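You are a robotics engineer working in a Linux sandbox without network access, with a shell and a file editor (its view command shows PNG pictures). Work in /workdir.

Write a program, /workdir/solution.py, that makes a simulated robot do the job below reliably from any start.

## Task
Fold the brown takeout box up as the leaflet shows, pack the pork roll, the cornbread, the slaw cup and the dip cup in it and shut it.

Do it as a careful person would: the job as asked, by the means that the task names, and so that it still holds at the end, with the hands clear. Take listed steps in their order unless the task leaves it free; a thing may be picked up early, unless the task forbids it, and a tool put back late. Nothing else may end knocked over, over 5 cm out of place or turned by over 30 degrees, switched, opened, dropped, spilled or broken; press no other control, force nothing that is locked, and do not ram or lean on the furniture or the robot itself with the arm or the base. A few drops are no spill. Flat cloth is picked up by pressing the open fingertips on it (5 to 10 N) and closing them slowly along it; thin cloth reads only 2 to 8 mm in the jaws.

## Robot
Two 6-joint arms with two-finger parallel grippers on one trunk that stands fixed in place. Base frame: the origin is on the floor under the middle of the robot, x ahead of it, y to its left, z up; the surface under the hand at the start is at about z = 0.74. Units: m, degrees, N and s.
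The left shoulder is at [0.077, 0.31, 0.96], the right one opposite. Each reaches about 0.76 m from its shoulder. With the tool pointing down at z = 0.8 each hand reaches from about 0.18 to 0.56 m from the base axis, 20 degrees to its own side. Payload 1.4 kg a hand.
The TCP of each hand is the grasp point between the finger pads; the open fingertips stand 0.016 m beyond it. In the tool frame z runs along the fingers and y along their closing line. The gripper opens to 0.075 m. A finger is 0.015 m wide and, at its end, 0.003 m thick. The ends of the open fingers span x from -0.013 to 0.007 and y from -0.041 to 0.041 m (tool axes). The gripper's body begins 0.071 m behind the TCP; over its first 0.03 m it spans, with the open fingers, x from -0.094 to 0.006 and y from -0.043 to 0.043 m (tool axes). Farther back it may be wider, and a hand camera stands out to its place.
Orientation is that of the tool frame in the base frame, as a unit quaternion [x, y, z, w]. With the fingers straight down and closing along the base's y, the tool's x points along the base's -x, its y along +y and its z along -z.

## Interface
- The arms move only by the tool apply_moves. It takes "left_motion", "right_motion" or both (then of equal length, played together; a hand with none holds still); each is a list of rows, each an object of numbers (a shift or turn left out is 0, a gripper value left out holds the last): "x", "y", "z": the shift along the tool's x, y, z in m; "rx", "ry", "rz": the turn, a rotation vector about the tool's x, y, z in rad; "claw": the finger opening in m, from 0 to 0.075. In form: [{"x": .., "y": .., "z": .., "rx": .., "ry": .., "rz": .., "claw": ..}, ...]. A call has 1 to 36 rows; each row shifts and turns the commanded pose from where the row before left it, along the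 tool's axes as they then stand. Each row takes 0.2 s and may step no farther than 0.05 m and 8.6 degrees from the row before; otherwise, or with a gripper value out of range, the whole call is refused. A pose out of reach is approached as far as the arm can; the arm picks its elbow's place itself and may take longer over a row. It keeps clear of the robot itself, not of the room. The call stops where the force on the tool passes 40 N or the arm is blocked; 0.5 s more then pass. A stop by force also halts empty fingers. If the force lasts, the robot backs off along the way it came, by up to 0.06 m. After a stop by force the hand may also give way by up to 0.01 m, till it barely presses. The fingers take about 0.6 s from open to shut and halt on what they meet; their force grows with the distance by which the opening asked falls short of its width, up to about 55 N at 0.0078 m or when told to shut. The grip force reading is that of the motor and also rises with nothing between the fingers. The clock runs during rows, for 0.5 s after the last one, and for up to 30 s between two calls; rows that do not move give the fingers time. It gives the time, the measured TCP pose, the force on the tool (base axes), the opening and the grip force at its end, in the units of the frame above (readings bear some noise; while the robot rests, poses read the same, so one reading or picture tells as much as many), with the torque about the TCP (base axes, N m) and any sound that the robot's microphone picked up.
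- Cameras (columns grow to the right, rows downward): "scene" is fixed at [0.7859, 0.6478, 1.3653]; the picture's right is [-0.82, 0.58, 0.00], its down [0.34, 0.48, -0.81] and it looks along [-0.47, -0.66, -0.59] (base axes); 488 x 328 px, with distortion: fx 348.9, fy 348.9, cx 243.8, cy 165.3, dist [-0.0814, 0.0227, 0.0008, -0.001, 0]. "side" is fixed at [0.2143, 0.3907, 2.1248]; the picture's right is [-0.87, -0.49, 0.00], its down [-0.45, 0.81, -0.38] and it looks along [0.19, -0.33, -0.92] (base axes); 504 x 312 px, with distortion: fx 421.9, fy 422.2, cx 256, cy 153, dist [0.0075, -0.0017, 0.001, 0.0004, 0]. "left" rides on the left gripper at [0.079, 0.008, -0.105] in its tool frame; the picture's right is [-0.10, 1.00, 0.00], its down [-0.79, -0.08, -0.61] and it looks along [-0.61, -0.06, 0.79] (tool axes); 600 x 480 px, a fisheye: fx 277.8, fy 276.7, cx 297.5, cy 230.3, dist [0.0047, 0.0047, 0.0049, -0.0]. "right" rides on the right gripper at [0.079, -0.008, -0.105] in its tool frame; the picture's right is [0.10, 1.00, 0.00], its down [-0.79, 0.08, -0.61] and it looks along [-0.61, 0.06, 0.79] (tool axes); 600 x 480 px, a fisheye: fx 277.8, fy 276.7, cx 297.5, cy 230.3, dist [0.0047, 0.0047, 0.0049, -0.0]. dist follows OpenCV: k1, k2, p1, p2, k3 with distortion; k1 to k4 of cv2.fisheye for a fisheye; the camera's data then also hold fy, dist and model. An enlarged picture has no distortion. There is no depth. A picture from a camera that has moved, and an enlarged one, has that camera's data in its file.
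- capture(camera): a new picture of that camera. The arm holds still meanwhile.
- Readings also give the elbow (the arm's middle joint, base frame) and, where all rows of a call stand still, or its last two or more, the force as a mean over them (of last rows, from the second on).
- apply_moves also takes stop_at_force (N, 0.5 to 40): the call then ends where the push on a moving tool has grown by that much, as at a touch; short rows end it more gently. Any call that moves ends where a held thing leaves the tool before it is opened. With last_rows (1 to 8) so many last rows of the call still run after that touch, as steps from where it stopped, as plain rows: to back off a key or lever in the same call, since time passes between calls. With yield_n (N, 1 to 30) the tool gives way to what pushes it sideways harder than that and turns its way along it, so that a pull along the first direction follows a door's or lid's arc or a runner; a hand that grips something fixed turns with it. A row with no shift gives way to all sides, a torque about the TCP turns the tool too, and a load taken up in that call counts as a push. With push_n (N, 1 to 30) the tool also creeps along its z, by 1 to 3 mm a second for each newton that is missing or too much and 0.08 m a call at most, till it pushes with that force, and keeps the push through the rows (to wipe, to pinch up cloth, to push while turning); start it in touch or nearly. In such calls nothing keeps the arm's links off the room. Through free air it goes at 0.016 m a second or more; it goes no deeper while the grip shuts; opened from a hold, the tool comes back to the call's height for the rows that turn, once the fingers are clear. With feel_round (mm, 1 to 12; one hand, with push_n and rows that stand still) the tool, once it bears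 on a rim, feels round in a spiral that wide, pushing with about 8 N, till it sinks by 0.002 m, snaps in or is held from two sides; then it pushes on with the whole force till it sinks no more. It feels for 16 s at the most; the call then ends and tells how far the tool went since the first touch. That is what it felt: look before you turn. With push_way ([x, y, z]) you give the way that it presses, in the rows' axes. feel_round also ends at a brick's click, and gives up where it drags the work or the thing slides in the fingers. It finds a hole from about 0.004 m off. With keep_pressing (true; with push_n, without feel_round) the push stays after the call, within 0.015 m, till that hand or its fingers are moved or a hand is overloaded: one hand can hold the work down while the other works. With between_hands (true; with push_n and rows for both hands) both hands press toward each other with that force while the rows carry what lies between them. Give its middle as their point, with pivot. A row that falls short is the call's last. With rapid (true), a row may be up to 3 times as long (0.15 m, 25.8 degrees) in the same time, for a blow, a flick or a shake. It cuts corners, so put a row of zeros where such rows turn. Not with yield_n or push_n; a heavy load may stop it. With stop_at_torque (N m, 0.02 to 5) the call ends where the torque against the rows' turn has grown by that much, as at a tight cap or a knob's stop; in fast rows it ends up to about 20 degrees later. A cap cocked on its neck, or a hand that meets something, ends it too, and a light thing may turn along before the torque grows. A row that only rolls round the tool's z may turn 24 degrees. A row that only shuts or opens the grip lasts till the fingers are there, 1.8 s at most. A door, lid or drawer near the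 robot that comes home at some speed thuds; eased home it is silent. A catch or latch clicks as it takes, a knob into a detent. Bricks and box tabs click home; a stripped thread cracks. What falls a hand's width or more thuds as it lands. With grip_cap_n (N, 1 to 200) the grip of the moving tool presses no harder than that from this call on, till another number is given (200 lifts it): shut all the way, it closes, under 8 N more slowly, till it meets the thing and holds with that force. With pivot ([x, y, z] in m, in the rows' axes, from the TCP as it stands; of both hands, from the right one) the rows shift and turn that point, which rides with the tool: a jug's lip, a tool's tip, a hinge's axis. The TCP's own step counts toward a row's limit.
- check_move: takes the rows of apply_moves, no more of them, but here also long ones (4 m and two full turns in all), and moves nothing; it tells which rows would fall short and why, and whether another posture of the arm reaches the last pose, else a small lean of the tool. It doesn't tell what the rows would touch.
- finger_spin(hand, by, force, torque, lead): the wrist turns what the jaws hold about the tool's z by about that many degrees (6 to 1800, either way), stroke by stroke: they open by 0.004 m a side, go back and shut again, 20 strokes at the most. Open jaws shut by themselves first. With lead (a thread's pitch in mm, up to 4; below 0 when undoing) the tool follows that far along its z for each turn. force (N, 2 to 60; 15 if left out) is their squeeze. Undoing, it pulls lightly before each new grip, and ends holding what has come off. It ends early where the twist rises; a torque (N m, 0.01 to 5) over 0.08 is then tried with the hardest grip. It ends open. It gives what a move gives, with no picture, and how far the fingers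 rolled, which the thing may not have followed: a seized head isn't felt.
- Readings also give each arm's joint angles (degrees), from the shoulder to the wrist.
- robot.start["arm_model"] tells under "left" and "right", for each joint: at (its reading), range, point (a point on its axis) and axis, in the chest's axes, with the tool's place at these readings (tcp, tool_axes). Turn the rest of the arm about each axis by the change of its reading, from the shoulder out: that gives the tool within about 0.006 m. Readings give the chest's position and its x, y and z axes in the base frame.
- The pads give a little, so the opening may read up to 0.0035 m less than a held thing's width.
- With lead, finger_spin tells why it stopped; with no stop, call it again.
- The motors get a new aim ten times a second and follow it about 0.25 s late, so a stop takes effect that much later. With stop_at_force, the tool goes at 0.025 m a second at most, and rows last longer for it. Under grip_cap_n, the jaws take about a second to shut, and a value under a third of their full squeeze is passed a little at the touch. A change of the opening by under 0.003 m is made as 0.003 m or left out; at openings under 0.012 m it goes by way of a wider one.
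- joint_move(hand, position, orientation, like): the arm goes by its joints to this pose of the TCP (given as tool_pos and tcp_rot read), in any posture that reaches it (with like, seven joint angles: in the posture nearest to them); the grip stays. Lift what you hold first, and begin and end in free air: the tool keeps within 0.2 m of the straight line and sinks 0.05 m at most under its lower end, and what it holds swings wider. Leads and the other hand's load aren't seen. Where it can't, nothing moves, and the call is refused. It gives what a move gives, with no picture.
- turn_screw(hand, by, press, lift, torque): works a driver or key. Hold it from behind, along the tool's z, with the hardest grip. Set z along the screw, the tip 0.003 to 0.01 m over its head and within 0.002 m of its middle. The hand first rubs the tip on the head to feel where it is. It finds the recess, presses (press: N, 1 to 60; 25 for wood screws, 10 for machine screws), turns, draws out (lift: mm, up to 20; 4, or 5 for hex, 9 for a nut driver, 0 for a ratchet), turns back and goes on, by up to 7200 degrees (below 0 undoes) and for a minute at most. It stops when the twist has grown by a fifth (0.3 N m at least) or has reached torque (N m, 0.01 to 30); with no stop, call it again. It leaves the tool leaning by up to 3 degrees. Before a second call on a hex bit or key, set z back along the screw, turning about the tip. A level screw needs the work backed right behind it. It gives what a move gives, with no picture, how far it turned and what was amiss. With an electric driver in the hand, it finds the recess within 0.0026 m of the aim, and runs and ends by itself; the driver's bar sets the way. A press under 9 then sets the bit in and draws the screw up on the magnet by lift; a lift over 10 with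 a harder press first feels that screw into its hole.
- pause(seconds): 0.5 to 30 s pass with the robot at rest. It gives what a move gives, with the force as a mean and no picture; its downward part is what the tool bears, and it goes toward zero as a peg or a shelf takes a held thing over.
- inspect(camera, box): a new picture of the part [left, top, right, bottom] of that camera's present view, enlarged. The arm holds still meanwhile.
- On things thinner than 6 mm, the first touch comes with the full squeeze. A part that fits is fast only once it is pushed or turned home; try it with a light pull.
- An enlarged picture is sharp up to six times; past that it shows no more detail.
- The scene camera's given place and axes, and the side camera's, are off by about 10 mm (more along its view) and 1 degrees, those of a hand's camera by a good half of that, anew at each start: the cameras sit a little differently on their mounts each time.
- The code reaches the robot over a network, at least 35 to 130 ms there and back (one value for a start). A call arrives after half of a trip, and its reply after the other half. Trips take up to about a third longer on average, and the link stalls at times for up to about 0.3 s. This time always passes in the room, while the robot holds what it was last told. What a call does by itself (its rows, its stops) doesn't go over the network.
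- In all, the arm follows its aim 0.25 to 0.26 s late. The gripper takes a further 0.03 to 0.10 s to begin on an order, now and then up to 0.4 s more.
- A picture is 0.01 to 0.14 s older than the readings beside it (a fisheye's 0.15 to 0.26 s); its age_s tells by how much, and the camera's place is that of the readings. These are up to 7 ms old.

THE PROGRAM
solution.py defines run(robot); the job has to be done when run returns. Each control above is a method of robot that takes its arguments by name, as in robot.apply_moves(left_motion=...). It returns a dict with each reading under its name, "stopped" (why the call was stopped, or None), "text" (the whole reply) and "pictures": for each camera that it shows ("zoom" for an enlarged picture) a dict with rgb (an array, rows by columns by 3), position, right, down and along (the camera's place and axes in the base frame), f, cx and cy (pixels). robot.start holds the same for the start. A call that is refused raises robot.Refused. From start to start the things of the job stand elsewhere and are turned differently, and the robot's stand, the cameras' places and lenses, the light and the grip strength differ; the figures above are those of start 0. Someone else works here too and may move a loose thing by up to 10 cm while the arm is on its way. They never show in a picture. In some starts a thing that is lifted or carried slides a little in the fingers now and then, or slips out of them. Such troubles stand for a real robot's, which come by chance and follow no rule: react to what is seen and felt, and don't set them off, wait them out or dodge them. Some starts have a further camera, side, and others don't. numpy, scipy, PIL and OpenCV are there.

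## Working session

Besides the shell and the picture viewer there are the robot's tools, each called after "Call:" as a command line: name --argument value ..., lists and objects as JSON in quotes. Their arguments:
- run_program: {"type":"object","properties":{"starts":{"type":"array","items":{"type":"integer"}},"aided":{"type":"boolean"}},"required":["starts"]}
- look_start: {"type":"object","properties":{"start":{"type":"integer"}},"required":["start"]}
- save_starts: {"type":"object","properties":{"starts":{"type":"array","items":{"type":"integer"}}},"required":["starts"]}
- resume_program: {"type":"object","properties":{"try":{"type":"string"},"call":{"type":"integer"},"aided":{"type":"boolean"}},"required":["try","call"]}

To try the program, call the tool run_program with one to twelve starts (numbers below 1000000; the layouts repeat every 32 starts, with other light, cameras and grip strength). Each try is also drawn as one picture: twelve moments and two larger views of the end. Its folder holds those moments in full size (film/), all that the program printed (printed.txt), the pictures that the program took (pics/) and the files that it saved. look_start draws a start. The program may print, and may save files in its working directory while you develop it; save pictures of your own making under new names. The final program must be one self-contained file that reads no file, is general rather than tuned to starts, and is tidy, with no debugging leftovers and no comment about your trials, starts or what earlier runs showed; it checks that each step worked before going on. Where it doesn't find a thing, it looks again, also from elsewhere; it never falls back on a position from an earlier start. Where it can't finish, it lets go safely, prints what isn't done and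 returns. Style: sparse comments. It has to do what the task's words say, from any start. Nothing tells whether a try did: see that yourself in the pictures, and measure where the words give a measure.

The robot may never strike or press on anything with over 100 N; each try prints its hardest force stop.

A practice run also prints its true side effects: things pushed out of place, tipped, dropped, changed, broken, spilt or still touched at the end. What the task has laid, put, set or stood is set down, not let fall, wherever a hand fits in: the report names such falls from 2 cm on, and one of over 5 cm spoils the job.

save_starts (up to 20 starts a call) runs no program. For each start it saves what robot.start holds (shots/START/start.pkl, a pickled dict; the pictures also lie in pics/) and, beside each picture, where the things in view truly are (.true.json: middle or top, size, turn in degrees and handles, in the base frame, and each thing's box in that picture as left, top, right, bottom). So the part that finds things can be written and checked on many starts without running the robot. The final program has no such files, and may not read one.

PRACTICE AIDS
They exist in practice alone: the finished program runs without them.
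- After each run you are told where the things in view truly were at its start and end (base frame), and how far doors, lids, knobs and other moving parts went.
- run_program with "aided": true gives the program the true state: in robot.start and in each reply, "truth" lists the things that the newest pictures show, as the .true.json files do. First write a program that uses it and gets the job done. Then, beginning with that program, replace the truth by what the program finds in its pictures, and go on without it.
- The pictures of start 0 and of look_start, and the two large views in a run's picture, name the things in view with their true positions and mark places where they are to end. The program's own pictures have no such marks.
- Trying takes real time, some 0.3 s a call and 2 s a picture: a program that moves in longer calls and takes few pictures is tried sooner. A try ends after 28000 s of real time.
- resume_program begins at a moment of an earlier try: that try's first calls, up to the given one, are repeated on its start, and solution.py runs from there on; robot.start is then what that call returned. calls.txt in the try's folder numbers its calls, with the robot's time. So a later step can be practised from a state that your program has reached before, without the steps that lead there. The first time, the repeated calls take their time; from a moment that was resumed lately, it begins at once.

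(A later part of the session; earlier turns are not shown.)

```bash
cd /workdir; cat dev/do.py dev/food.py
```

```text
class Hands:
    def __init__(self, robot, arms, box, things):
        self.robot, self.arms, self.box, self.things = robot, arms, box, things

    def balls(self, arm):
        return cloud(arm, arm.joints(*arm.goal), ik(arm.name, *arm.cmd)[0], arm.claw)

    def way_to(self, arm, tip, R, width=0.0, other=None):
        q0, q1 = arm.joints(*arm.goal), arm.joints(tip, R)
        return thin(arm, np.r_[[q0], route(arm, q0, q1, self.box, self.things, other or self.balls(arm.other), width)])

    def travel(self, arm, tip, R, claw=0.0, way=None):
        way = way or self.way_to(arm, tip, R, max(claw, arm.claw))
        arm.bias *= 0
        if not arm.path(way, claw=claw, step=0.048, turn=8.4):
            arm.goal = arm.true(arm.raw)
            raise Failed(f'the {arm.name} arm was held up')

    def park(self, arm):
        self.travel(arm, vec(0.27, 0.44 * SIDE[arm.name], 0.94), frame(lean(0, 12), hor(180)), arm.claw)

    def pin(self, arm, tip, R, load, way=None):
        self.travel(arm, tip - R[:, 2] * 0.04, R, way=way)
        arm.go(tip + UP * 0.006)
        arm.settle(2)
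        arm.load = load
        arm.path([(tip - UP * 0.002, R, ZERO, ZERO, None, 2), (tip, R, -UP * 4), (tip, R, -UP * load)], step=0.02)
        self.anchor, self.counter = arm.pos, np.zeros(3)

    def unpin(self, arm):
        tip, R = arm.goal
        tip = tip + (arm.pos - self.anchor) * [1, 1, 0]
        arm.path([(tip, R, -UP * 3), (tip + UP * 0.008, R), (tip - R[:, 2] * 0.04, R)], step=0.02)

    def braced(self, arm, holder, way, **kw):
        """Moves one hand while the other meets its push; returns how far the held card has slid."""
        if holder is None:
            if not arm.path(way, step=0.02, **kw):
                raise Failed(f'the {arm.name} arm was held up')
            return ZERO
        self.counter = capped(self.counter - (holder.pos - self.anchor) * [40, 40, 0], 1.5)
        pulls = [self.counter - (point[2] if len(point) > 2 else ZERO) * [1, 1, 0] for point in way]
        hold = [(*holder.goal, capped(pull, 0.45 * holder.load) - UP * holder.load) for pull in pulls]
        together(arm, way, holder, hold, step=0.02, **kw)
        for _ in range(3):
            if 'left the tool' in (arm.last['stopped'] or ''):
                together(arm, way[-1:], holder, hold[-1:], step=0.02, **kw)
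        if arm.short:
            raise Failed(f'the {arm.name} arm was held up')
        return (holder.pos - self.anchor) * [1, 1, 0]

    def say(self, arm, t, tip, slid):
        log('  ', t.name, ' '.join('%.0f' % t.box.angles[n] for n in (CHAIN if t.name == 'inner' else ['back', 'lid'] if t.name == 'lid' else [t.name])), 'err', (arm.pos - tip - slid) @ t.box.R * 1000, 'push', arm.push @ t.box.R, 'pin', (slid @ t.box.R * 1000)[:2], tstr(arm.last))

    def stroke(self, arm, holder, R, touches):
        first = touches[0]
        tips = [t.tips(t.turn @ R) for t in touches]
        arm.go(tips[0] + first.away * 0.012)
        arm.settle(2)
        slid, drift, found = ZERO, ZERO, ZERO
        if first.thrust:
            slid = self.braced(arm, holder, [(tips[0] - first.away * 0.004, first.turn @ R, ZERO, ZERO, None, 3), (tips[0], first.turn @ R, -first.away * first.thrust, ZERO, None, 3)])
            self.say(arm, first, tips[0], slid)
            found = first.away * np.clip((arm.pos - slid - tips[0]) @ first.away, -0.008, 0.008)
        extra = 0.0
        for tip, t in list(zip(tips, touches))[1:]:
            for _ in range(4 if t.thrust > 1 or t is touches[-1] or t.name.endswith(('wing', 'flap')) else 1):
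                slid = self.braced(arm, holder, [(tip + slid + found + drift, t.turn @ R, t.force - t.away * extra, ZERO, t.width, 2)], grip_cap_n=30)
                self.say(arm, t, tip + found, slid)
                error = tip + slid + found - arm.pos
                lag = -error @ t.away
                drift = np.clip(drift + 0.7 * error, -0.025, 0.025)
                extra = np.clip(extra + 200 * lag, 0, 6)
                if lag > 0.015 and t.name == 'lid':
                    raise Failed('jam')
                if lag < 0.0025:
                    break
        return [tip + slid + found for tip in tips]

    def crease(self, arm, holder, touch, R):
        """Bears on a folded wall till it has sunk far enough to stay upright afterwards."""
        hinge, M = self.box.bent({touch.name: 0}).hinge(touch.name)

        def polar():
            out, along, up = (arm.pos - hinge) @ M
            return np.hypot(out, up), np.degrees(np.arctan2(up, out)), along

        radius, _, along = polar()
        radius = 0.044
        sunk, pull, first = 0.0, 0.0, None
        for step in range(11):
            r, angle, now = polar()
            pull += 80 * (radius - r)
            axes = M @ ry(-142 - sunk)
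            force = axes[:, 2] * norm(touch.force) * min(1, 0.35 * (step + 1))
            force = force * arm.bearable((arm.pos, R, force, ZERO)) + axes[:, 0] * np.clip(pull + 200 * (radius - r), -4, 5)
            self.braced(arm, holder, [(arm.pos + M[:, 1] * (along - now), R, force, ZERO, None, 3)])
            if step >= 2:
                first = first or polar()[1]
                sunk = max(0, polar()[1] - first)
            log('   crease r %.1f a %.1f sunk %.1f' % (polar()[0] * 1000, polar()[1], sunk), force @ axes, tstr(arm.last))
            if sunk > 13:
                break

    def pair(self, sweeps, spots, load, hands):
        t0 = time.time()
        for total, arm, sweep, R, entry, spot, grip, *info in plan_pair([self.arms[h] for h in hands], sweeps, spots, self.things, load)[:6]:
            holder = arm.other
            q = holder.joints(spot, grip)
            try:
                ways = self.way_to(holder, spot - grip[:, 2] * 0.04, grip), self.way_to(arm, entry, sweep.touches[0].turn @ R, other=cloud(holder, q, [q, loaded(holder.name, q, -UP * load)]))
                break
            except Failed as e:
                log(e)
        else:
            raise Failed('no way to reach it with both hands')
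        B = self.box
        log('plan %.2f' % total, arm.name, sweep.touches[0].name, np.round(np.array(info) * [1000, 100, 100]), 'z', R[:, 2] @ B.R, 'x', R[:, 0] @ B.R, 'pin', B.b(spot)[:2] * 1000, grip[:, 2] @ B.R, 't %.0f' % (time.time() - t0))
        assert total > 0.1
        self.pin(holder, spot, grip, load, ways[0])
        self.travel(arm, entry, sweep.touches[0].turn @ R, sweep.touches[0].width, ways[1])
        return arm, holder, sweep, R

    def fold(self, sweeps, spots, load=10, hold=0, hands=('right', 'left')):
        arm, holder, sweep, R = self.pair(sweeps, spots, load, hands)
        touches = [t for t in sweep.touches if norm(t.force) < 8]
        tips = self.stroke(arm, holder, R, touches)
        for t in sweep.touches[len(touches):]:
            self.crease(arm, holder, t, R)
        if hold:
            self.robot.pause(seconds=hold)
        name = touches[0].name
        log('held', tstr(self.robot.pause(seconds=0.5)))
        rest = 0.5 * sweep.touches[-1].box.angles[name]
        way = [(tip, t.turn @ R) for tip, t in zip(tips, touches) if t.box.angles[name] > rest - 18][::-1]
        self.braced(arm, holder, way + [(way[-1][0] - way[-1][1][:, 2] * 0.05, way[-1][1])])
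        self.T.take(arm.last)
        self.box.angles[name] = rest + 8
        self.park(arm)
        self.unpin(holder)
        self.park(holder)
        self.T.look()

    def roll_front(self, hands=('left', 'right')):
        box = self.box
        spots = [box.w(x, y, CARD) for x in (-0.05, 0, 0.05) for y in (0.0, 0.03, 0.06)]
        arm, holder, sweep, R = self.pair([Rollover(box, along) for along in (-0.02, 0, 0.02)], spots, 10, hands)
        tips = self.stroke(arm, holder, R, sweep.touches)
        tip = sweep.clamp.tips(R) + tips[-1] - sweep.touches[-1].tips(R)
        self.robot.capture(camera=arm.name)
        for width in (0.027, 0.021, 0.015, 0.009, 0.0):
            self.braced(arm, holder, [(tip - box.R[:, 1] * 0.0 , R, -UP * 2, ZERO, width, 3)], grip_cap_n=40)
            log('clamp', arm.width, arm.last[arm.name + '_finger_force'], (arm.pos - tip) @ box.R * 1000, tstr(arm.last))
        self.robot.capture(camera=arm.name); self.robot.capture(camera=holder.name)
        self.braced(arm, holder, [(tip, R, -UP * 8, ZERO, None, 6)], grip_cap_n=30)
        log('down', arm.width, (arm.pos - tip) @ box.R * 1000, tstr(arm.last))
        return arm, holder, tip, R

    def drag(self, goal, spots, load=10):
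        box = self.box
        score, arm, spot, stance = plan_drag(self.arms.values(), box, goal, spots, self.things, load)
        log('DRAG', arm.name, '%.2f' % score, spot * 1000, stance[:, 2], stance[:, 0])
        if score < 0:
            raise Failed('no way to slide the box')
        R = box.R @ stance
        tip = box.w(spot) + UP * lowest(R)
        self.travel(arm, tip + UP * 0.05, R, WIDE)
        arm.go(tip + UP * 0.006)
        arm.settle(2)
        arm.path([(tip - UP * 0.002, R, ZERO, ZERO, None, 2), (tip, R, -UP * load, ZERO, None, 2)])
        p, Q = arm.true(arm.raw)
        held = box.b(p), box.R.T @ Q

        def carried():
            p, Q = arm.true(arm.raw)
            yaw = azimuth((Q @ held[1].T)[:, 0])
            return Box(*(p - rz(yaw) @ held[0])[:2], yaw, box.angles)

        extra = np.zeros(3)
        for _ in range(5):
            now = carried()
            shift, turn = goal.w(spot) - now.w(spot), wrap(goal.yaw - now.yaw)
            log('   left', shift * 1000, '%.1f' % turn, 'push', arm.push, tstr(arm.last))
            if norm(shift) < 0.004 and abs(turn) < 1.5:
                break
            force = (unit(shift) * 0.5 * min(1, norm(shift) / 0.01) - UP) * load + extra
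            torque = UP * np.clip(turn / 20, -0.2, 0.2)
            steps = [between(now, goal, share) for share in np.linspace(0, 1, 2 + int(norm(shift) / 0.03 + abs(turn) / 8))]
            arm.path([(b.w(spot) + UP * lowest(R), b.R @ stance, force, torque) for b in steps], step=0.02, turn=5)
            extra = np.clip(extra + (goal.w(spot) - carried().w(spot)) * 100, -3, 3)
        now = carried()
        box.set(*now.c[:2], now.yaw)
        tip, R = box.w(spot) + UP * lowest(R), box.R @ stance
        arm.path([(tip, R, -UP * load, ZERO, None, 2), (tip, R, -UP * 2), (tip + UP * 0.01, R), (tip + UP * 0.05, R)], step=0.02)
        log('   box', box.c[:2] * 1000, '%.1f' % box.yaw, 'off', self.T.off * [1000, 1000, 1], tstr(arm.last))
        return arm

    def haul(self, hauls):
        options = [(*o, haul, arm) for haul in hauls for arm in self.arms.values() for o in haul.options(arm, self.things, 1)]
        if not options:
            raise Failed('no way to take hold of it')
        score, R, entry, _, haul, arm = max(options, key=lambda o: o[0])
        first, last = haul.touches[0], haul.touches[-1]
        log('HAUL', arm.name, '%.2f' % score, R[:, 2] @ self.box.R, self.box.b(first.P) * 1000)
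        self.travel(arm, entry, R, first.width)
        arm.go(first.P + first.away * 0.012)
        arm.settle(2)
        arm.go(first.P)
        arm.grip(0, 20, hold=1)
        log('  w', arm.width, tstr(arm.last))
        for t in haul.touches[1:]:
            arm.path([(t.P, t.turn @ R, t.force)], step=0.025, turn=6)
            log('  err', (arm.pos - t.P) @ self.box.R * 1000, tstr(arm.last))
        arm.settle(2)
        log('  err', (arm.pos - t.P) @ self.box.R * 1000, tstr(arm.last))
        return arm, haul, R

    def land(self, arm, bite, roll, share):
        self.travel(arm, *bite.point(roll, WIDE, 0.02 + bite.length * sind(bite.box.angles[bite.name]))[:2], claw=WIDE)
        arm.go(*bite.point(roll, WIDE, 0.007)[:2])
        arm.settle()
        arm.path([bite.point(roll, WIDE, -0.001)[:2] + (ZERO, ZERO, None, 2), bite.point(roll, WIDE, 0, 9, 0, share) + (None, 2)])
        st('press', bite, arm)

    def let_go(self, arm, bite, roll):
        bite.foot = bite.foot + 0.7 * bite.slip(arm, roll)
        arm.path([bite.point(roll, arm.width, 0, 8), bite.point(roll, WIDE, 0, 5) + (WIDE, 3), bite.point(roll * 0.7, WIDE, 0.008)[:2], bite.point(0, WIDE, 0.07)[:2]], grip_cap_n=200)

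    def nip(self, arm, bite, level):
        """Takes the panel between its edge and the crease and rolls it up; tells how that went."""
        angle, top = bite.box.angles[bite.name], bite.top
        roll, share = (level, 0.4) if angle < 7 else (min(2, level + angle / 8), 0)
        self.land(arm, bite, roll, share)
        width = bite.length * cosd(angle) + 0.005
        bite.foot = bite.foot + bite.M[:, 0] * (bite.behind - 0.005)
        arm.path([bite.point(roll, width, 0, 9, 0, share) + (width, 3)], hold=1, grip_cap_n=200)
        grip = arm.last[arm.name + '_finger_force']
        st('close %.0f' % grip, bite, arm)
        if grip < 2.5:
            result = 'low' if bite.slip(arm, roll) @ bite.M[:, 0] > 0.002 else 'high'
            self.let_go(arm, bite, roll)
            return result
        bite.foot = bite.foot + 0.7 * bite.slip(arm, roll)
        way = [bite.point(roll, width, 0, 22, 1, share) + (None, 2), bite.point(roll + 0.5, width, 0, 22, 1) + (width - 0.0035, 2)]
        way += [bite.point(r, width - 0.002, 0, 22 - r / 6, 1 - r / 20, 0, 0.2) for r in np.linspace(4, top, 7)]
        arm.path(way, hold=2)
        grip = arm.last[arm.name + '_finger_force']
        st('top %.0f' % grip, bite, arm)
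        self.let_go(arm, bite, top)
        return 'lifted' if grip > 1.5 else 'slipped'

    def lift(self, name, alongs, goal=13, hands=('right', 'left'), watch=None):
        level = -2.0
        for attempt in range(6):
            angle = sum(self.box.angles[n] for n in watch or [name])
            if angle >= goal:
                break
            score, arm, bite, info = plan_bite([self.arms[h] for h in hands], self.box, name, self.things, alongs, 0.009 if name == 'top' else 0.011)
            log('NIP', name, '%.0f' % angle, arm.name, '%.2f' % score, info, 'level %.1f' % level)
            assert score > 0.2
            hands = (arm.name,)
            result = self.nip(arm, bite, level)
            level += {'high': -0.9, 'low': 0.9, 'slipped': -0.4}.get(result, 0)
            log(result, self.T.take(arm.last))
            self.T.look(arm.name)
        self.park(arm)


def wall_sweep(box, name, along, press=16):
    start, length = box.angles[name], span(name)
    angles = np.linspace(start, 136, max(4, int((136 - start) / 14)))
    touches = [Touch(box.bent({name: a}), name, length - np.interp(a, (15, 25, 45, 100, 125), (0.05, 0.032, 0.019, 0.015, 0.01)), along,
                     np.interp(a - start, (0, 15, 100), (0.5, 1.2, 2.5)), np.interp(a, (30, 65), (3, 0))) for a in angles]
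    return Sweep(touches + [Touch(box.bent({name: 146}), name, length - 0.01, along, press)])


def tuck_sweep(box, name, along, top):
    start, length = box.angles[name], span(name)
    angles = np.r_[np.arange(start, 55, 12), np.linspace(max(65, start), top, int((top - 35) / 17))]
    return Sweep([Touch(box.bent({name: a}), name, length - np.interp(a, (15, 25, 45, 100), (0.042, 0.03, 0.017, 0.013)), along,
                        np.interp(a - start, (0, 15, 100), (0.5, 1.2, 3.5)), np.interp(a, (30, 65), (4.5, 0))) for a in angles])


def lid_touch(box, back, lid, along):
    total = back + lid
    radius = span('lid') - 0.025 / sind(np.clip(total, 20, 65)) - np.interp(lid, (20, 66), (0, 0.035))
    return Touch(box.bent({'back': back, 'lid': lid}), 'lid', radius, along, 1, np.interp(total, (100, 130), (0, -0.5)), lead=np.interp(total, (60, 110), (25, 0.1)))


def lid_sweep(box, along):
    now = box.angles['back'], box.angles['lid']
    states = [now] + [(a, max(now[1], a / 10)) for a in np.arange(now[0] + 12, 84, 13)] + [(89, 10), (90, 25), (90, 40), (90, 55), (90, 67)]
    return Sweep([lid_touch(box, *state, along) for state in states], ('lid', 'flap'))


class Cage:
    """One of the open fingers on the lid, that far behind its front edge, and the other before the flap."""

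    def __init__(self, box, along, behind, slant, width, push=0.0, press=0.0):
        O, M = box.bent({'flap': 0}).hinge('flap')
        self.box, self.name, self.width, self.thrust = box, 'flap', width, 0
        self.P = O + M @ vec(sind(slant) * width / 2 - behind, along, cosd(slant) * width / 2 - CARD / 2)
        self.away, self.force, self.inward = -M[:, 2], M @ vec(-push, 0, press), -M[:, 0]
        self.turn = M @ ry(slant - 90)

    def tips(self, Rs):
        return self.P - self.turn[:, 2] * jut(Rs, self.turn[:, 2])[..., None]

    def flaw(self, Rs, tips):
        return 0 * tips[:, 0]


class Tuck(Sweep):
    def __init__(self, box, along):
        rest, width = box.angles['flap'], 0.054

        def cage(back, lid, flap, spare, push, press=0.0):
            slant = np.degrees(np.arccos((0.029 * sind(flap) + CARD / 2) / width))
            behind = width * sind(slant) - 0.029 * cosd(flap) - CARD / 2 - spare
            return Cage(box.bent({'back': back, 'lid': lid + 90 - back, 'flap': flap}), along, behind, slant, width, push, press)

        touches = [cage(90, 67, rest, 0.005, 0), cage(86, 67, rest, 0.001, 0, 0.3)]
        touches += [cage(86, 67, rest + (108 - rest) * f, 0, 4 * f) for f in (0.35, 0.7, 1)] + [cage(86, lid, 108, 0, 4, 0.5) for lid in (72, 78)]
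        touches += [Cage(box.bent({'back': 88, 'lid': lid + 2, 'flap': 93}), along, 0.045, lid + 5, WIDE, 0, press) for lid, press in ((79, 1), (84, 3), (91, 7))]
        super().__init__(touches, ('flap', 'lid') + CHAIN)

    def postures(self, hand, middle):
        pitch, flip = (a.ravel() for a in np.meshgrid(np.arange(-40, 41, 8.0), (1, -1)))
        return rx(pitch) @ frame(UP, np.multiply.outer(flip, vec(0, 1, 0)))


class Stop(Touch):
    """Shut fingers pressed on the table against the foot of the back wall."""

    def __init__(self, box, along, force):
        super().__init__(box.bent({'back': 86, 'lid': 71}), 'back', 0.003, along, 0)
        self.force = force

    def flaw(self, Rs, tips):
        return 6 * np.abs((tips - self.P) @ self.away)


def plan_shut(H):
    plans, box = [], H.box
    for arm in H.arms.values():
        presses = [(*o, s) for s in [lid_sweep(box, a) for a in (-0.05, 0, 0.05)] for o in s.options(arm, H.things, 8)]
        tucks = [(*o, s) for s in [Tuck(box, a) for a in (-0.04, 0, 0.04)] for o in s.options(arm.other, H.things, 6)] if presses else []
        stops = [(*o, s) for s in [Sweep([Stop(box, a, f) for f in (ZERO, -UP * 8, -UP * 8 - box.R[:, 1] * 3)], ('back', 'near back ear', 'far back ear')) for a in (-0.03, 0, 0.03)] for o in s.options(arm, H.things, 6)] if tucks else []
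        ends = []
        for press in presses:
            t = press[4].touches[-1]
            q = arm.joints(t.tips(press[1]), press[1])
            ends.append(cloud(arm, q, q))
        for tuck in tucks if stops else []:
            def best(options, clouds):
                apart = [ball_gap(*c, *tuck[3]) for c in clouds]
                scores = [o[0] + min(0, a / 0.045 - 1) * 1.2 for o, a in zip(options, apart)]
                i = np.argmax(scores)
                return scores[i], options[i], apart[i]
            (s1, press, a1), (s2, stop, a2) = best(presses, ends), best(stops, [o[3] for o in stops])
            plans.append((min(tuck[0], s1, s2) + 0.1 * (tuck[0] + s1 + s2 - 3), (tuck[0], s1, s2, a1, a2), arm, press, tuck, stop))
    return max(plans, key=lambda p: p[0])


def shut(H):
    box = H.box
    total, info, arm, press, tuck, stop = plan_shut(H)
    other, R, Q, S = arm.other, press[1], tuck[1], stop[1]
    touches = tuck[4].touches
    log('SHUT %.2f' % total, np.array(info) * 100, arm.name, R[:, 2] @ box.R, (touches[0].turn @ Q)[:, 2] @ box.R, S[:, 2] @ box.R)
    H.travel(arm, press[2], press[4].touches[0].turn @ R)
    H.stroke(arm, None, R, press[4].touches)
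    box.angles.update(back=90, lid=67)
    first = touches[0]
    H.travel(other, tuck[2], first.turn @ Q, first.width)
    other.go(first.tips(first.turn @ Q) + first.away * 0.012)
    other.settle(2)
    H.robot.capture(camera=other.name)
    other.go(touches[1].tips(touches[1].turn @ Q), touches[1].turn @ Q)
    other.settle(1)
    log('caged', tstr(other.last))
    arm.path([(arm.pos + first.away * 0.015, R), (arm.pos + first.away * 0.02 - R[:, 2] * 0.03, R)])
    log('left', tstr(arm.last))
    box.angles.update(back=86, lid=71)
    foot = stop[4].touches[0]
    tip = foot.tips(S)
    H.travel(arm, stop[2], S)
    arm.go(tip + foot.away * 0.01 + UP * 0.004)
    arm.settle(2)
    arm.path([(tip - foot.away * 0.001 + UP * 0.003, S, ZERO, ZERO, None, 2)])
    arm.settle(1)
    arm.load = 8
    arm.path([(tip - foot.away * 0.001 - UP * 0.003, S, ZERO, ZERO, None, 2), (tip - foot.away * 0.001, S, -UP * 8, ZERO, None, 2)])
    H.anchor, H.counter = arm.pos, ZERO
    log('stop', (arm.pos - tip) @ box.R * 1000, tstr(arm.last))
    drift = ZERO
    for t in touches[2:]:
        tip = t.tips(t.turn @ Q)
        for _ in range(4):
            slid = H.braced(other, arm, [(tip + drift, t.turn @ Q, t.force, ZERO, t.width, 2)])
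            error = tip - other.pos
            drift = np.clip(drift + 0.7 * error, -0.025, 0.025)
            log('  tuck %.0f %.0f' % (t.box.angles['lid'], t.box.angles['flap']), 'err', -error @ box.R * 1000, other.push @ box.R, 'pin', slid @ box.R * 1000, tstr(arm.last))
            if error @ t.inward < 0.002 and abs(error @ t.away) < 0.003:
                break
    log(tstr(H.robot.pause(seconds=5)))
    tip = other.pos
    for z in (0.004, 0.012, 0.03, 0.06):
        other.go(tip + UP * z); log('up', z, tstr(other.last))
    box.angles.update(back=90, lid=88, flap=90)
    H.unpin(arm); H.park(arm); H.park(other)
    for _ in range(4):
        log(tstr(H.robot.pause(seconds=8)))
    H.T.look()


def back_sweep(box, name, along):
    return Sweep([Touch(box.bent({name: a}), name, 0.04, along, f) for a, f in ((box.angles[name], 0), (86, 1), (91, 1.5), (96, 2))])


def ear_sweep(box, name, lead, top=150):
    side = np.sign(box.hinge(name)[1][2, 1])
    angles = np.linspace(box.angles[name], top, 8)
    return Sweep([Touch(box.bent({name: a}), name, 0.044, -side * 0.012, np.interp(a - angles[0], (0, 30, 150), (0, 0.5, 0.8)), lead=lead) for a in angles])


def foods(r):
    return [(np.array(t['centre']), rz(t['yaw']), np.array(t['size']) / 2) for t in r['truth'] if t['name'] in ('pork roll', 'cornbread', 'slaw cup', 'dip cup')]


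def resume(robot, path, off=None):
    L, R, B = load_state(robot, path)
    if off is None:
        things, off = load_state.extra
    else:
        things, off = foods(robot.start), [B.c[0] - off[0], B.c[1] - off[1], B.yaw - off[2]]
    H = Hands(robot, {'left': L, 'right': R}, B, things)
    H.T = Track(robot, B, off)
    return H, L, R, B


def keep(H, name):
    save_state(H.arms.values(), H.box, name, (H.things, H.T.off))


FOODS = {'pork roll': (0.125, 0.052, 0.038), 'cornbread': (0.052, 0.052, 0.034), 'slaw cup': (0.056, 0.056, 0.04), 'dip cup': (0.05, 0.05, 0.032)}
SQUEEZE = {'pork roll': 12, 'cornbread': 4, 'slaw cup': 6, 'dip cup': 6}


class Food:
    def __init__(self, name, x, y, yaw, floor=TABLE):
        self.name, self.size, self.round = name, vec(*FOODS[name]), 'cup' in name
        self.c, self.yaw = vec(x, y, floor), yaw

    def slabs(self):
        middle, half = self.c + UP * self.size[2] / 2, self.size / 2
        if self.round:
            return [(middle, rz(a), half * [0.98, 0.55, 1]) for a in (0, 60, 120)]
        return [(middle, rz(self.yaw), half)]

    def turns(self):
        """Turns after which it looks the same."""
        return np.arange(0, 360, 15 if self.round else 180 if self.size[0] > 0.1 else 90)

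    def grips(self):
        """Fingertip places and tool axes in the thing's own frame, and their drawbacks."""
        long = self.size[0] > 0.1
        grid = np.meshgrid(self.turns(), np.arange(-30, 56, 7.0), (0, -12, 12, -24, 24) if long else (0,), (0, -0.02, 0.02, -0.04, 0.04) if long else (0,))
        turn, pitch, side, along = (a.ravel() for a in grid)
        Rs = rz(turn) @ rx(side) @ ry(-pitch) @ frame(-UP, vec(-1, 0, 0))
        low = 0.008 + lowest(Rs, self.size[1] + 0.012)
        depth = np.clip(self.size[2] * 0.55 - low, 0.004, 0.01)
        tips = np.multiply.outer(along, vec(1, 0, 0)) + Rs[..., 2] * [1, 1, 0] * depth[:, None] + UP * np.maximum(low, self.size[2] * 0.3)[:, None]
        return tips, Rs, np.abs(pitch) / 250 + np.abs(side) / 80 + np.abs(along) * 8


def plan_carry(arm, food, goals, box, things, high):
    """The best grip with which this hand can take the thing to one of the goals: merit, grip, goal and turn."""
    tips, Rs, flaw = food.grips()
    wide, loose = min(WIDE, food.size[1] + 0.022), food.size[1] + 0.009
    P, Q = food.c + tips @ rz(food.yaw).T, rz(food.yaw) @ Rs
    take = rate(arm, [(P + UP * z, Q, ZERO, box, (), wide) for z in (0, 0.025, high)], things) - flaw
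    best = -np.inf, None, None, None
    for i in np.argsort(-take)[:14]:
        if take[i] < max(best[0], 0.05):
            break
        ends = [(goal, goal.yaw + turn) for goal in goals for turn in goal.turns()]
        places, yaws = np.array([goal.c for goal, _ in ends]), np.array([yaw for _, yaw in ends])
        P1, Q1 = places + rz(yaws) @ tips[i], rz(yaws) @ Rs[i]
        q0, q1 = arm.joints(P[i], Q[i]), arm.joints(P1, Q1)
        rough = q1[:, 0] - q0[0] - (q1[:, 5] - q0[5])
        turn = rough + wrap(yaws - food.yaw - rough)
        moments = [(P1 + UP * z, Q1, ZERO, box, (), loose) for z in (0, 0.025, high)]
        moments += [(P[i] + (P1 - P[i]) * f + UP * high, rz(turn * f) @ Q[i], ZERO, box, (), loose) for f in (0.25, 0.5, 0.75)]
        score = np.minimum(take[i], rate(arm, moments, things) * 1.5 - flaw[i]) - np.abs(turn) / 1500
        k = np.argmax(score)
        if score[k] > best[0]:
            best = score[k], (tips[i], Rs[i]), ends[k][0], turn[k]
    return best


def carry(H, arm, food, grip, goal, turn, high):
    tip, R = food.c + rz(food.yaw) @ grip[0], rz(food.yaw) @ grip[1]
    end, R1 = goal.c + rz(food.yaw + turn) @ grip[0], rz(turn) @ R
    H.travel(arm, tip + UP * high, R, min(WIDE, food.size[1] + 0.022))
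    arm.go(tip + UP * 0.035)
    arm.settle(2)
    H.robot.capture(camera=arm.name)
    arm.go(tip, step=0.015)
    arm.settle(1)
    arm.grip(0, SQUEEZE[food.name], hold=1)
    say = lambda s: log('  ', s, 'w %.1f' % (arm.width * 1000), arm.last[arm.name + '_finger_force'], 'err', (arm.pos - arm.goal[0]) * 1000, arm.force, [(np.array(t['centre']) * 1000, t['yaw'], t['tilt']) for t in arm.last.get('truth', []) if t['name'] == food.name])
    say('shut')
    arm.go(tip + UP * high, step=0.02)
    say('up')
    arm.path([(tip + (end - tip) * f + UP * high, rz(turn * f) @ R) for f in np.linspace(0, 1, 7)[1:]], step=0.035)
    arm.settle(2)
    say('over')
    H.robot.capture(camera=arm.name)
    arm.go(end + UP * 0.006, step=0.02)
    arm.settle(1)
    arm.go(end - UP * 0.003, step=0.005)
    say('down')
    arm.grip(arm.width + 0.009, hold=1)
    arm.go(end + UP * high, step=0.02)
    say('free')
    food.c, food.yaw = goal.c, food.yaw + turn
```

```bash
cd /workdir; cat dev/dbg.py mk.sh res.sh last.sh mont.py
```

```text
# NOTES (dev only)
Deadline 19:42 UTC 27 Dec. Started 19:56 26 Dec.
import pickle
np.set_printoptions(suppress=True,linewidth=200,precision=1)
LOG=open('log.txt','w')
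def log(*a): print(*a,file=LOG,flush=True)
def notes(r): return ' | '.join(l for l in r['text'].split('\n') if not l.startswith(('t:','left_','right_','left joints','right joints','chest','stops so far')))[:260]
SHORT={'back wall':'bw','right back ear':'rbe','right side':'rs','left back ear':'lbe','lid':'lid','left side':'ls','right lid wing':'rw','front wall':'fw','left lid wing':'lw','right front ear':'rfe','wall top':'top','inner wall':'iw','left front ear':'lfe','lid flap':'flap'}
HIDE=set()
def truth(r):
    o={}
    for t in r.get('truth',[]):
        if t['name']=='brown takeout box': o['box']=t
        elif 'now' in t: o[SHORT[t['name'][18:]]]=t['now']
    return o
def tstr(r):
    o=truth(r); b=o.pop('box',None)
    return (f"[{b['centre'][0]*1000:.0f} {b['centre'][1]*1000:.0f} {b['yaw']:.0f}{' t%d'%b['tilt'] if b['tilt'] else ''}] " if b else '')+' '.join(f'{k}={v:.0f}' for k,v in sorted(o.items()) if abs(v)>1.6 and k not in HIDE)
def save_state(arms,box,name,extra=None):
    pickle.dump(dict(arms={a.name:{k:v for k,v in a.__dict__.items() if k not in('robot','last','other')} for a in arms},box=(*box.c[:2],box.yaw,box.angles),extra=extra,v=2),open(name+'.pkl','wb'))
def load_state(robot,f):
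    d=pickle.load(open(f,'rb')); arms=[]
    for n in ('left','right'):
        a=Arm.__new__(Arm); a.__dict__.update(d['arms'][n]); a.robot=robot; a.last=robot.start; a.__dict__.setdefault('bias',np.zeros(6)); a.__dict__.setdefault('goal',a.aim); arms.append(a)
        if 'v' not in d: a.cal[18]-=0.0055
    load_state.extra=d['extra']; arms[0].other,arms[1].other=arms[1],arms[0]
    return arms[0],arms[1],Box(*d['box'])
def show(tag,a,B):
    rec(a); p,R=a.true(a.raw); W=a.push
    f=lambda v,k=1,d=0:'('+' '.join(f'{x*k:.{d}f}' for x in v)+')'
    log(tag,'tip',f(B.b(p),1000,1),'err',f((p-a.goal[0])@B.R,1000),f(np.degrees(logm(R@a.goal[1].T))@B.R),'push',f(W@B.R,1,1),'|F|',round(np.linalg.norm(a.force)),'w',round(a.width*1000,1),a.last.get(a.name+'_finger_force'),tstr(a.last))
REC=[]
def rec(a):
    r=a.last; n=a.name
    REC.append((n,a.cmd,a.raw,r[n+'_wrist_force'],r[n+'_wrist_torque'],r.get(n+'_joint angles')))
    pickle.dump(REC,open('rec.pkl','wb'))

LONG={'bw':'back','rbe':'near back ear','rs':'near','lbe':'far back ear','lid':'lid','ls':'far','rw':'near wing','fw':'front','lw':'far wing','rfe':'near front ear','top':'top','iw':'inner','lfe':'far front ear','flap':'flap'}
class Track:
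    def __init__(s,robot,B,off): s.robot,s.B,s.off=robot,B,np.array(off)
    def take(s,r):
        t=truth(r); b=t.pop('box',None)
        if b: s.B.set(b['centre'][0]+s.off[0],b['centre'][1]+s.off[1],b['yaw']+s.off[2])
        s.B.angles.update({LONG[k]:v for k,v in t.items()}); return tstr(r)
    def look(s,cam='side'):
        r=s.robot.capture(camera=cam); log('LOOK',s.take(r))
def st(tag,p,a):
    c,Q=a.true(a.raw); w=a.width; s=np.sign(Q[:,1]@p.M[:,0]); d=Q[:,1]*s*(w/2+0.001)
    O=p.foot+p.M@vec(p.behind,0,-0.003); c=c+Q[:,0]*(0.005 if Q[2,0]<0 else -0.006)
    f=lambda v:'(%.1f %.1f %.1f)'%tuple((v-O)@p.M*1000)
    log('  ',tag,'A',f(c-d),'B',f(c+d),'phi %.1f'%np.degrees(np.arcsin(unit(d)[2])),'w %.1f'%(w*1e3),'F',(a.force@p.M).round(0),tone(a.last,p.name))

def tone(r,name):
    o=truth(r); b=o.pop('box',None); k=[k for k,v in LONG.items() if v==name][0]
    return (f"[{b['centre'][0]*1000:.0f} {b['centre'][1]*1000:.0f} {b['yaw']:.0f}] " if b else '')+(f'{o[k]:.0f}' if k in o else '?')+(' iw %s fw %s'%(o.get('iw'),o.get('fw')) if name=='top' else '')
#!/bin/bash
cat dev/core.py dev/model.py dev/dbg.py dev/vis.py dev/cal.py dev/plan.py dev/do.py dev/food.py - > solution.py
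#!/bin/bash
D=$(./last.sh); echo $D last call: $(tail -1 $D/calls.txt | cut -c1-30); sed 's/  */ /g' $D/log.txt; python3 mont.py m.png ${1:-4} ${2:-0.7} $(ls $D/pics/*.png | grep -v /000 | tail -n +${3:-2})
#!/bin/bash
ls -d runs/* | sort -V | tail -${1:-1}
import sys, numpy as np
from PIL import Image, ImageDraw
def mont(files, out, cols=3, scale=1.0, labels=None):
    ims=[Image.open(f).convert('RGB') if isinstance(f,str) else Image.fromarray(f) for f in files]
    ims=[i.resize((int(i.width*scale),int(i.height*scale)),Image.LANCZOS) for i in ims]
    w=max(i.width for i in ims); h=max(i.height for i in ims)
    rows=(len(ims)+cols-1)//cols
    M=Image.new('RGB',(w*cols,h*rows))
    for k,i in enumerate(ims):
        d=ImageDraw.Draw(i); d.text((3,3), labels[k] if labels else (files[k][-34:] if isinstance(files[k],str) else str(k)), fill=(255,255,0))
        M.paste(i,((k%cols)*w,(k//cols)*h))
    M.save(out)
if __name__=='__main__':
    mont(sys.argv[4:], sys.argv[1], int(sys.argv[2]), float(sys.argv[3]))
```

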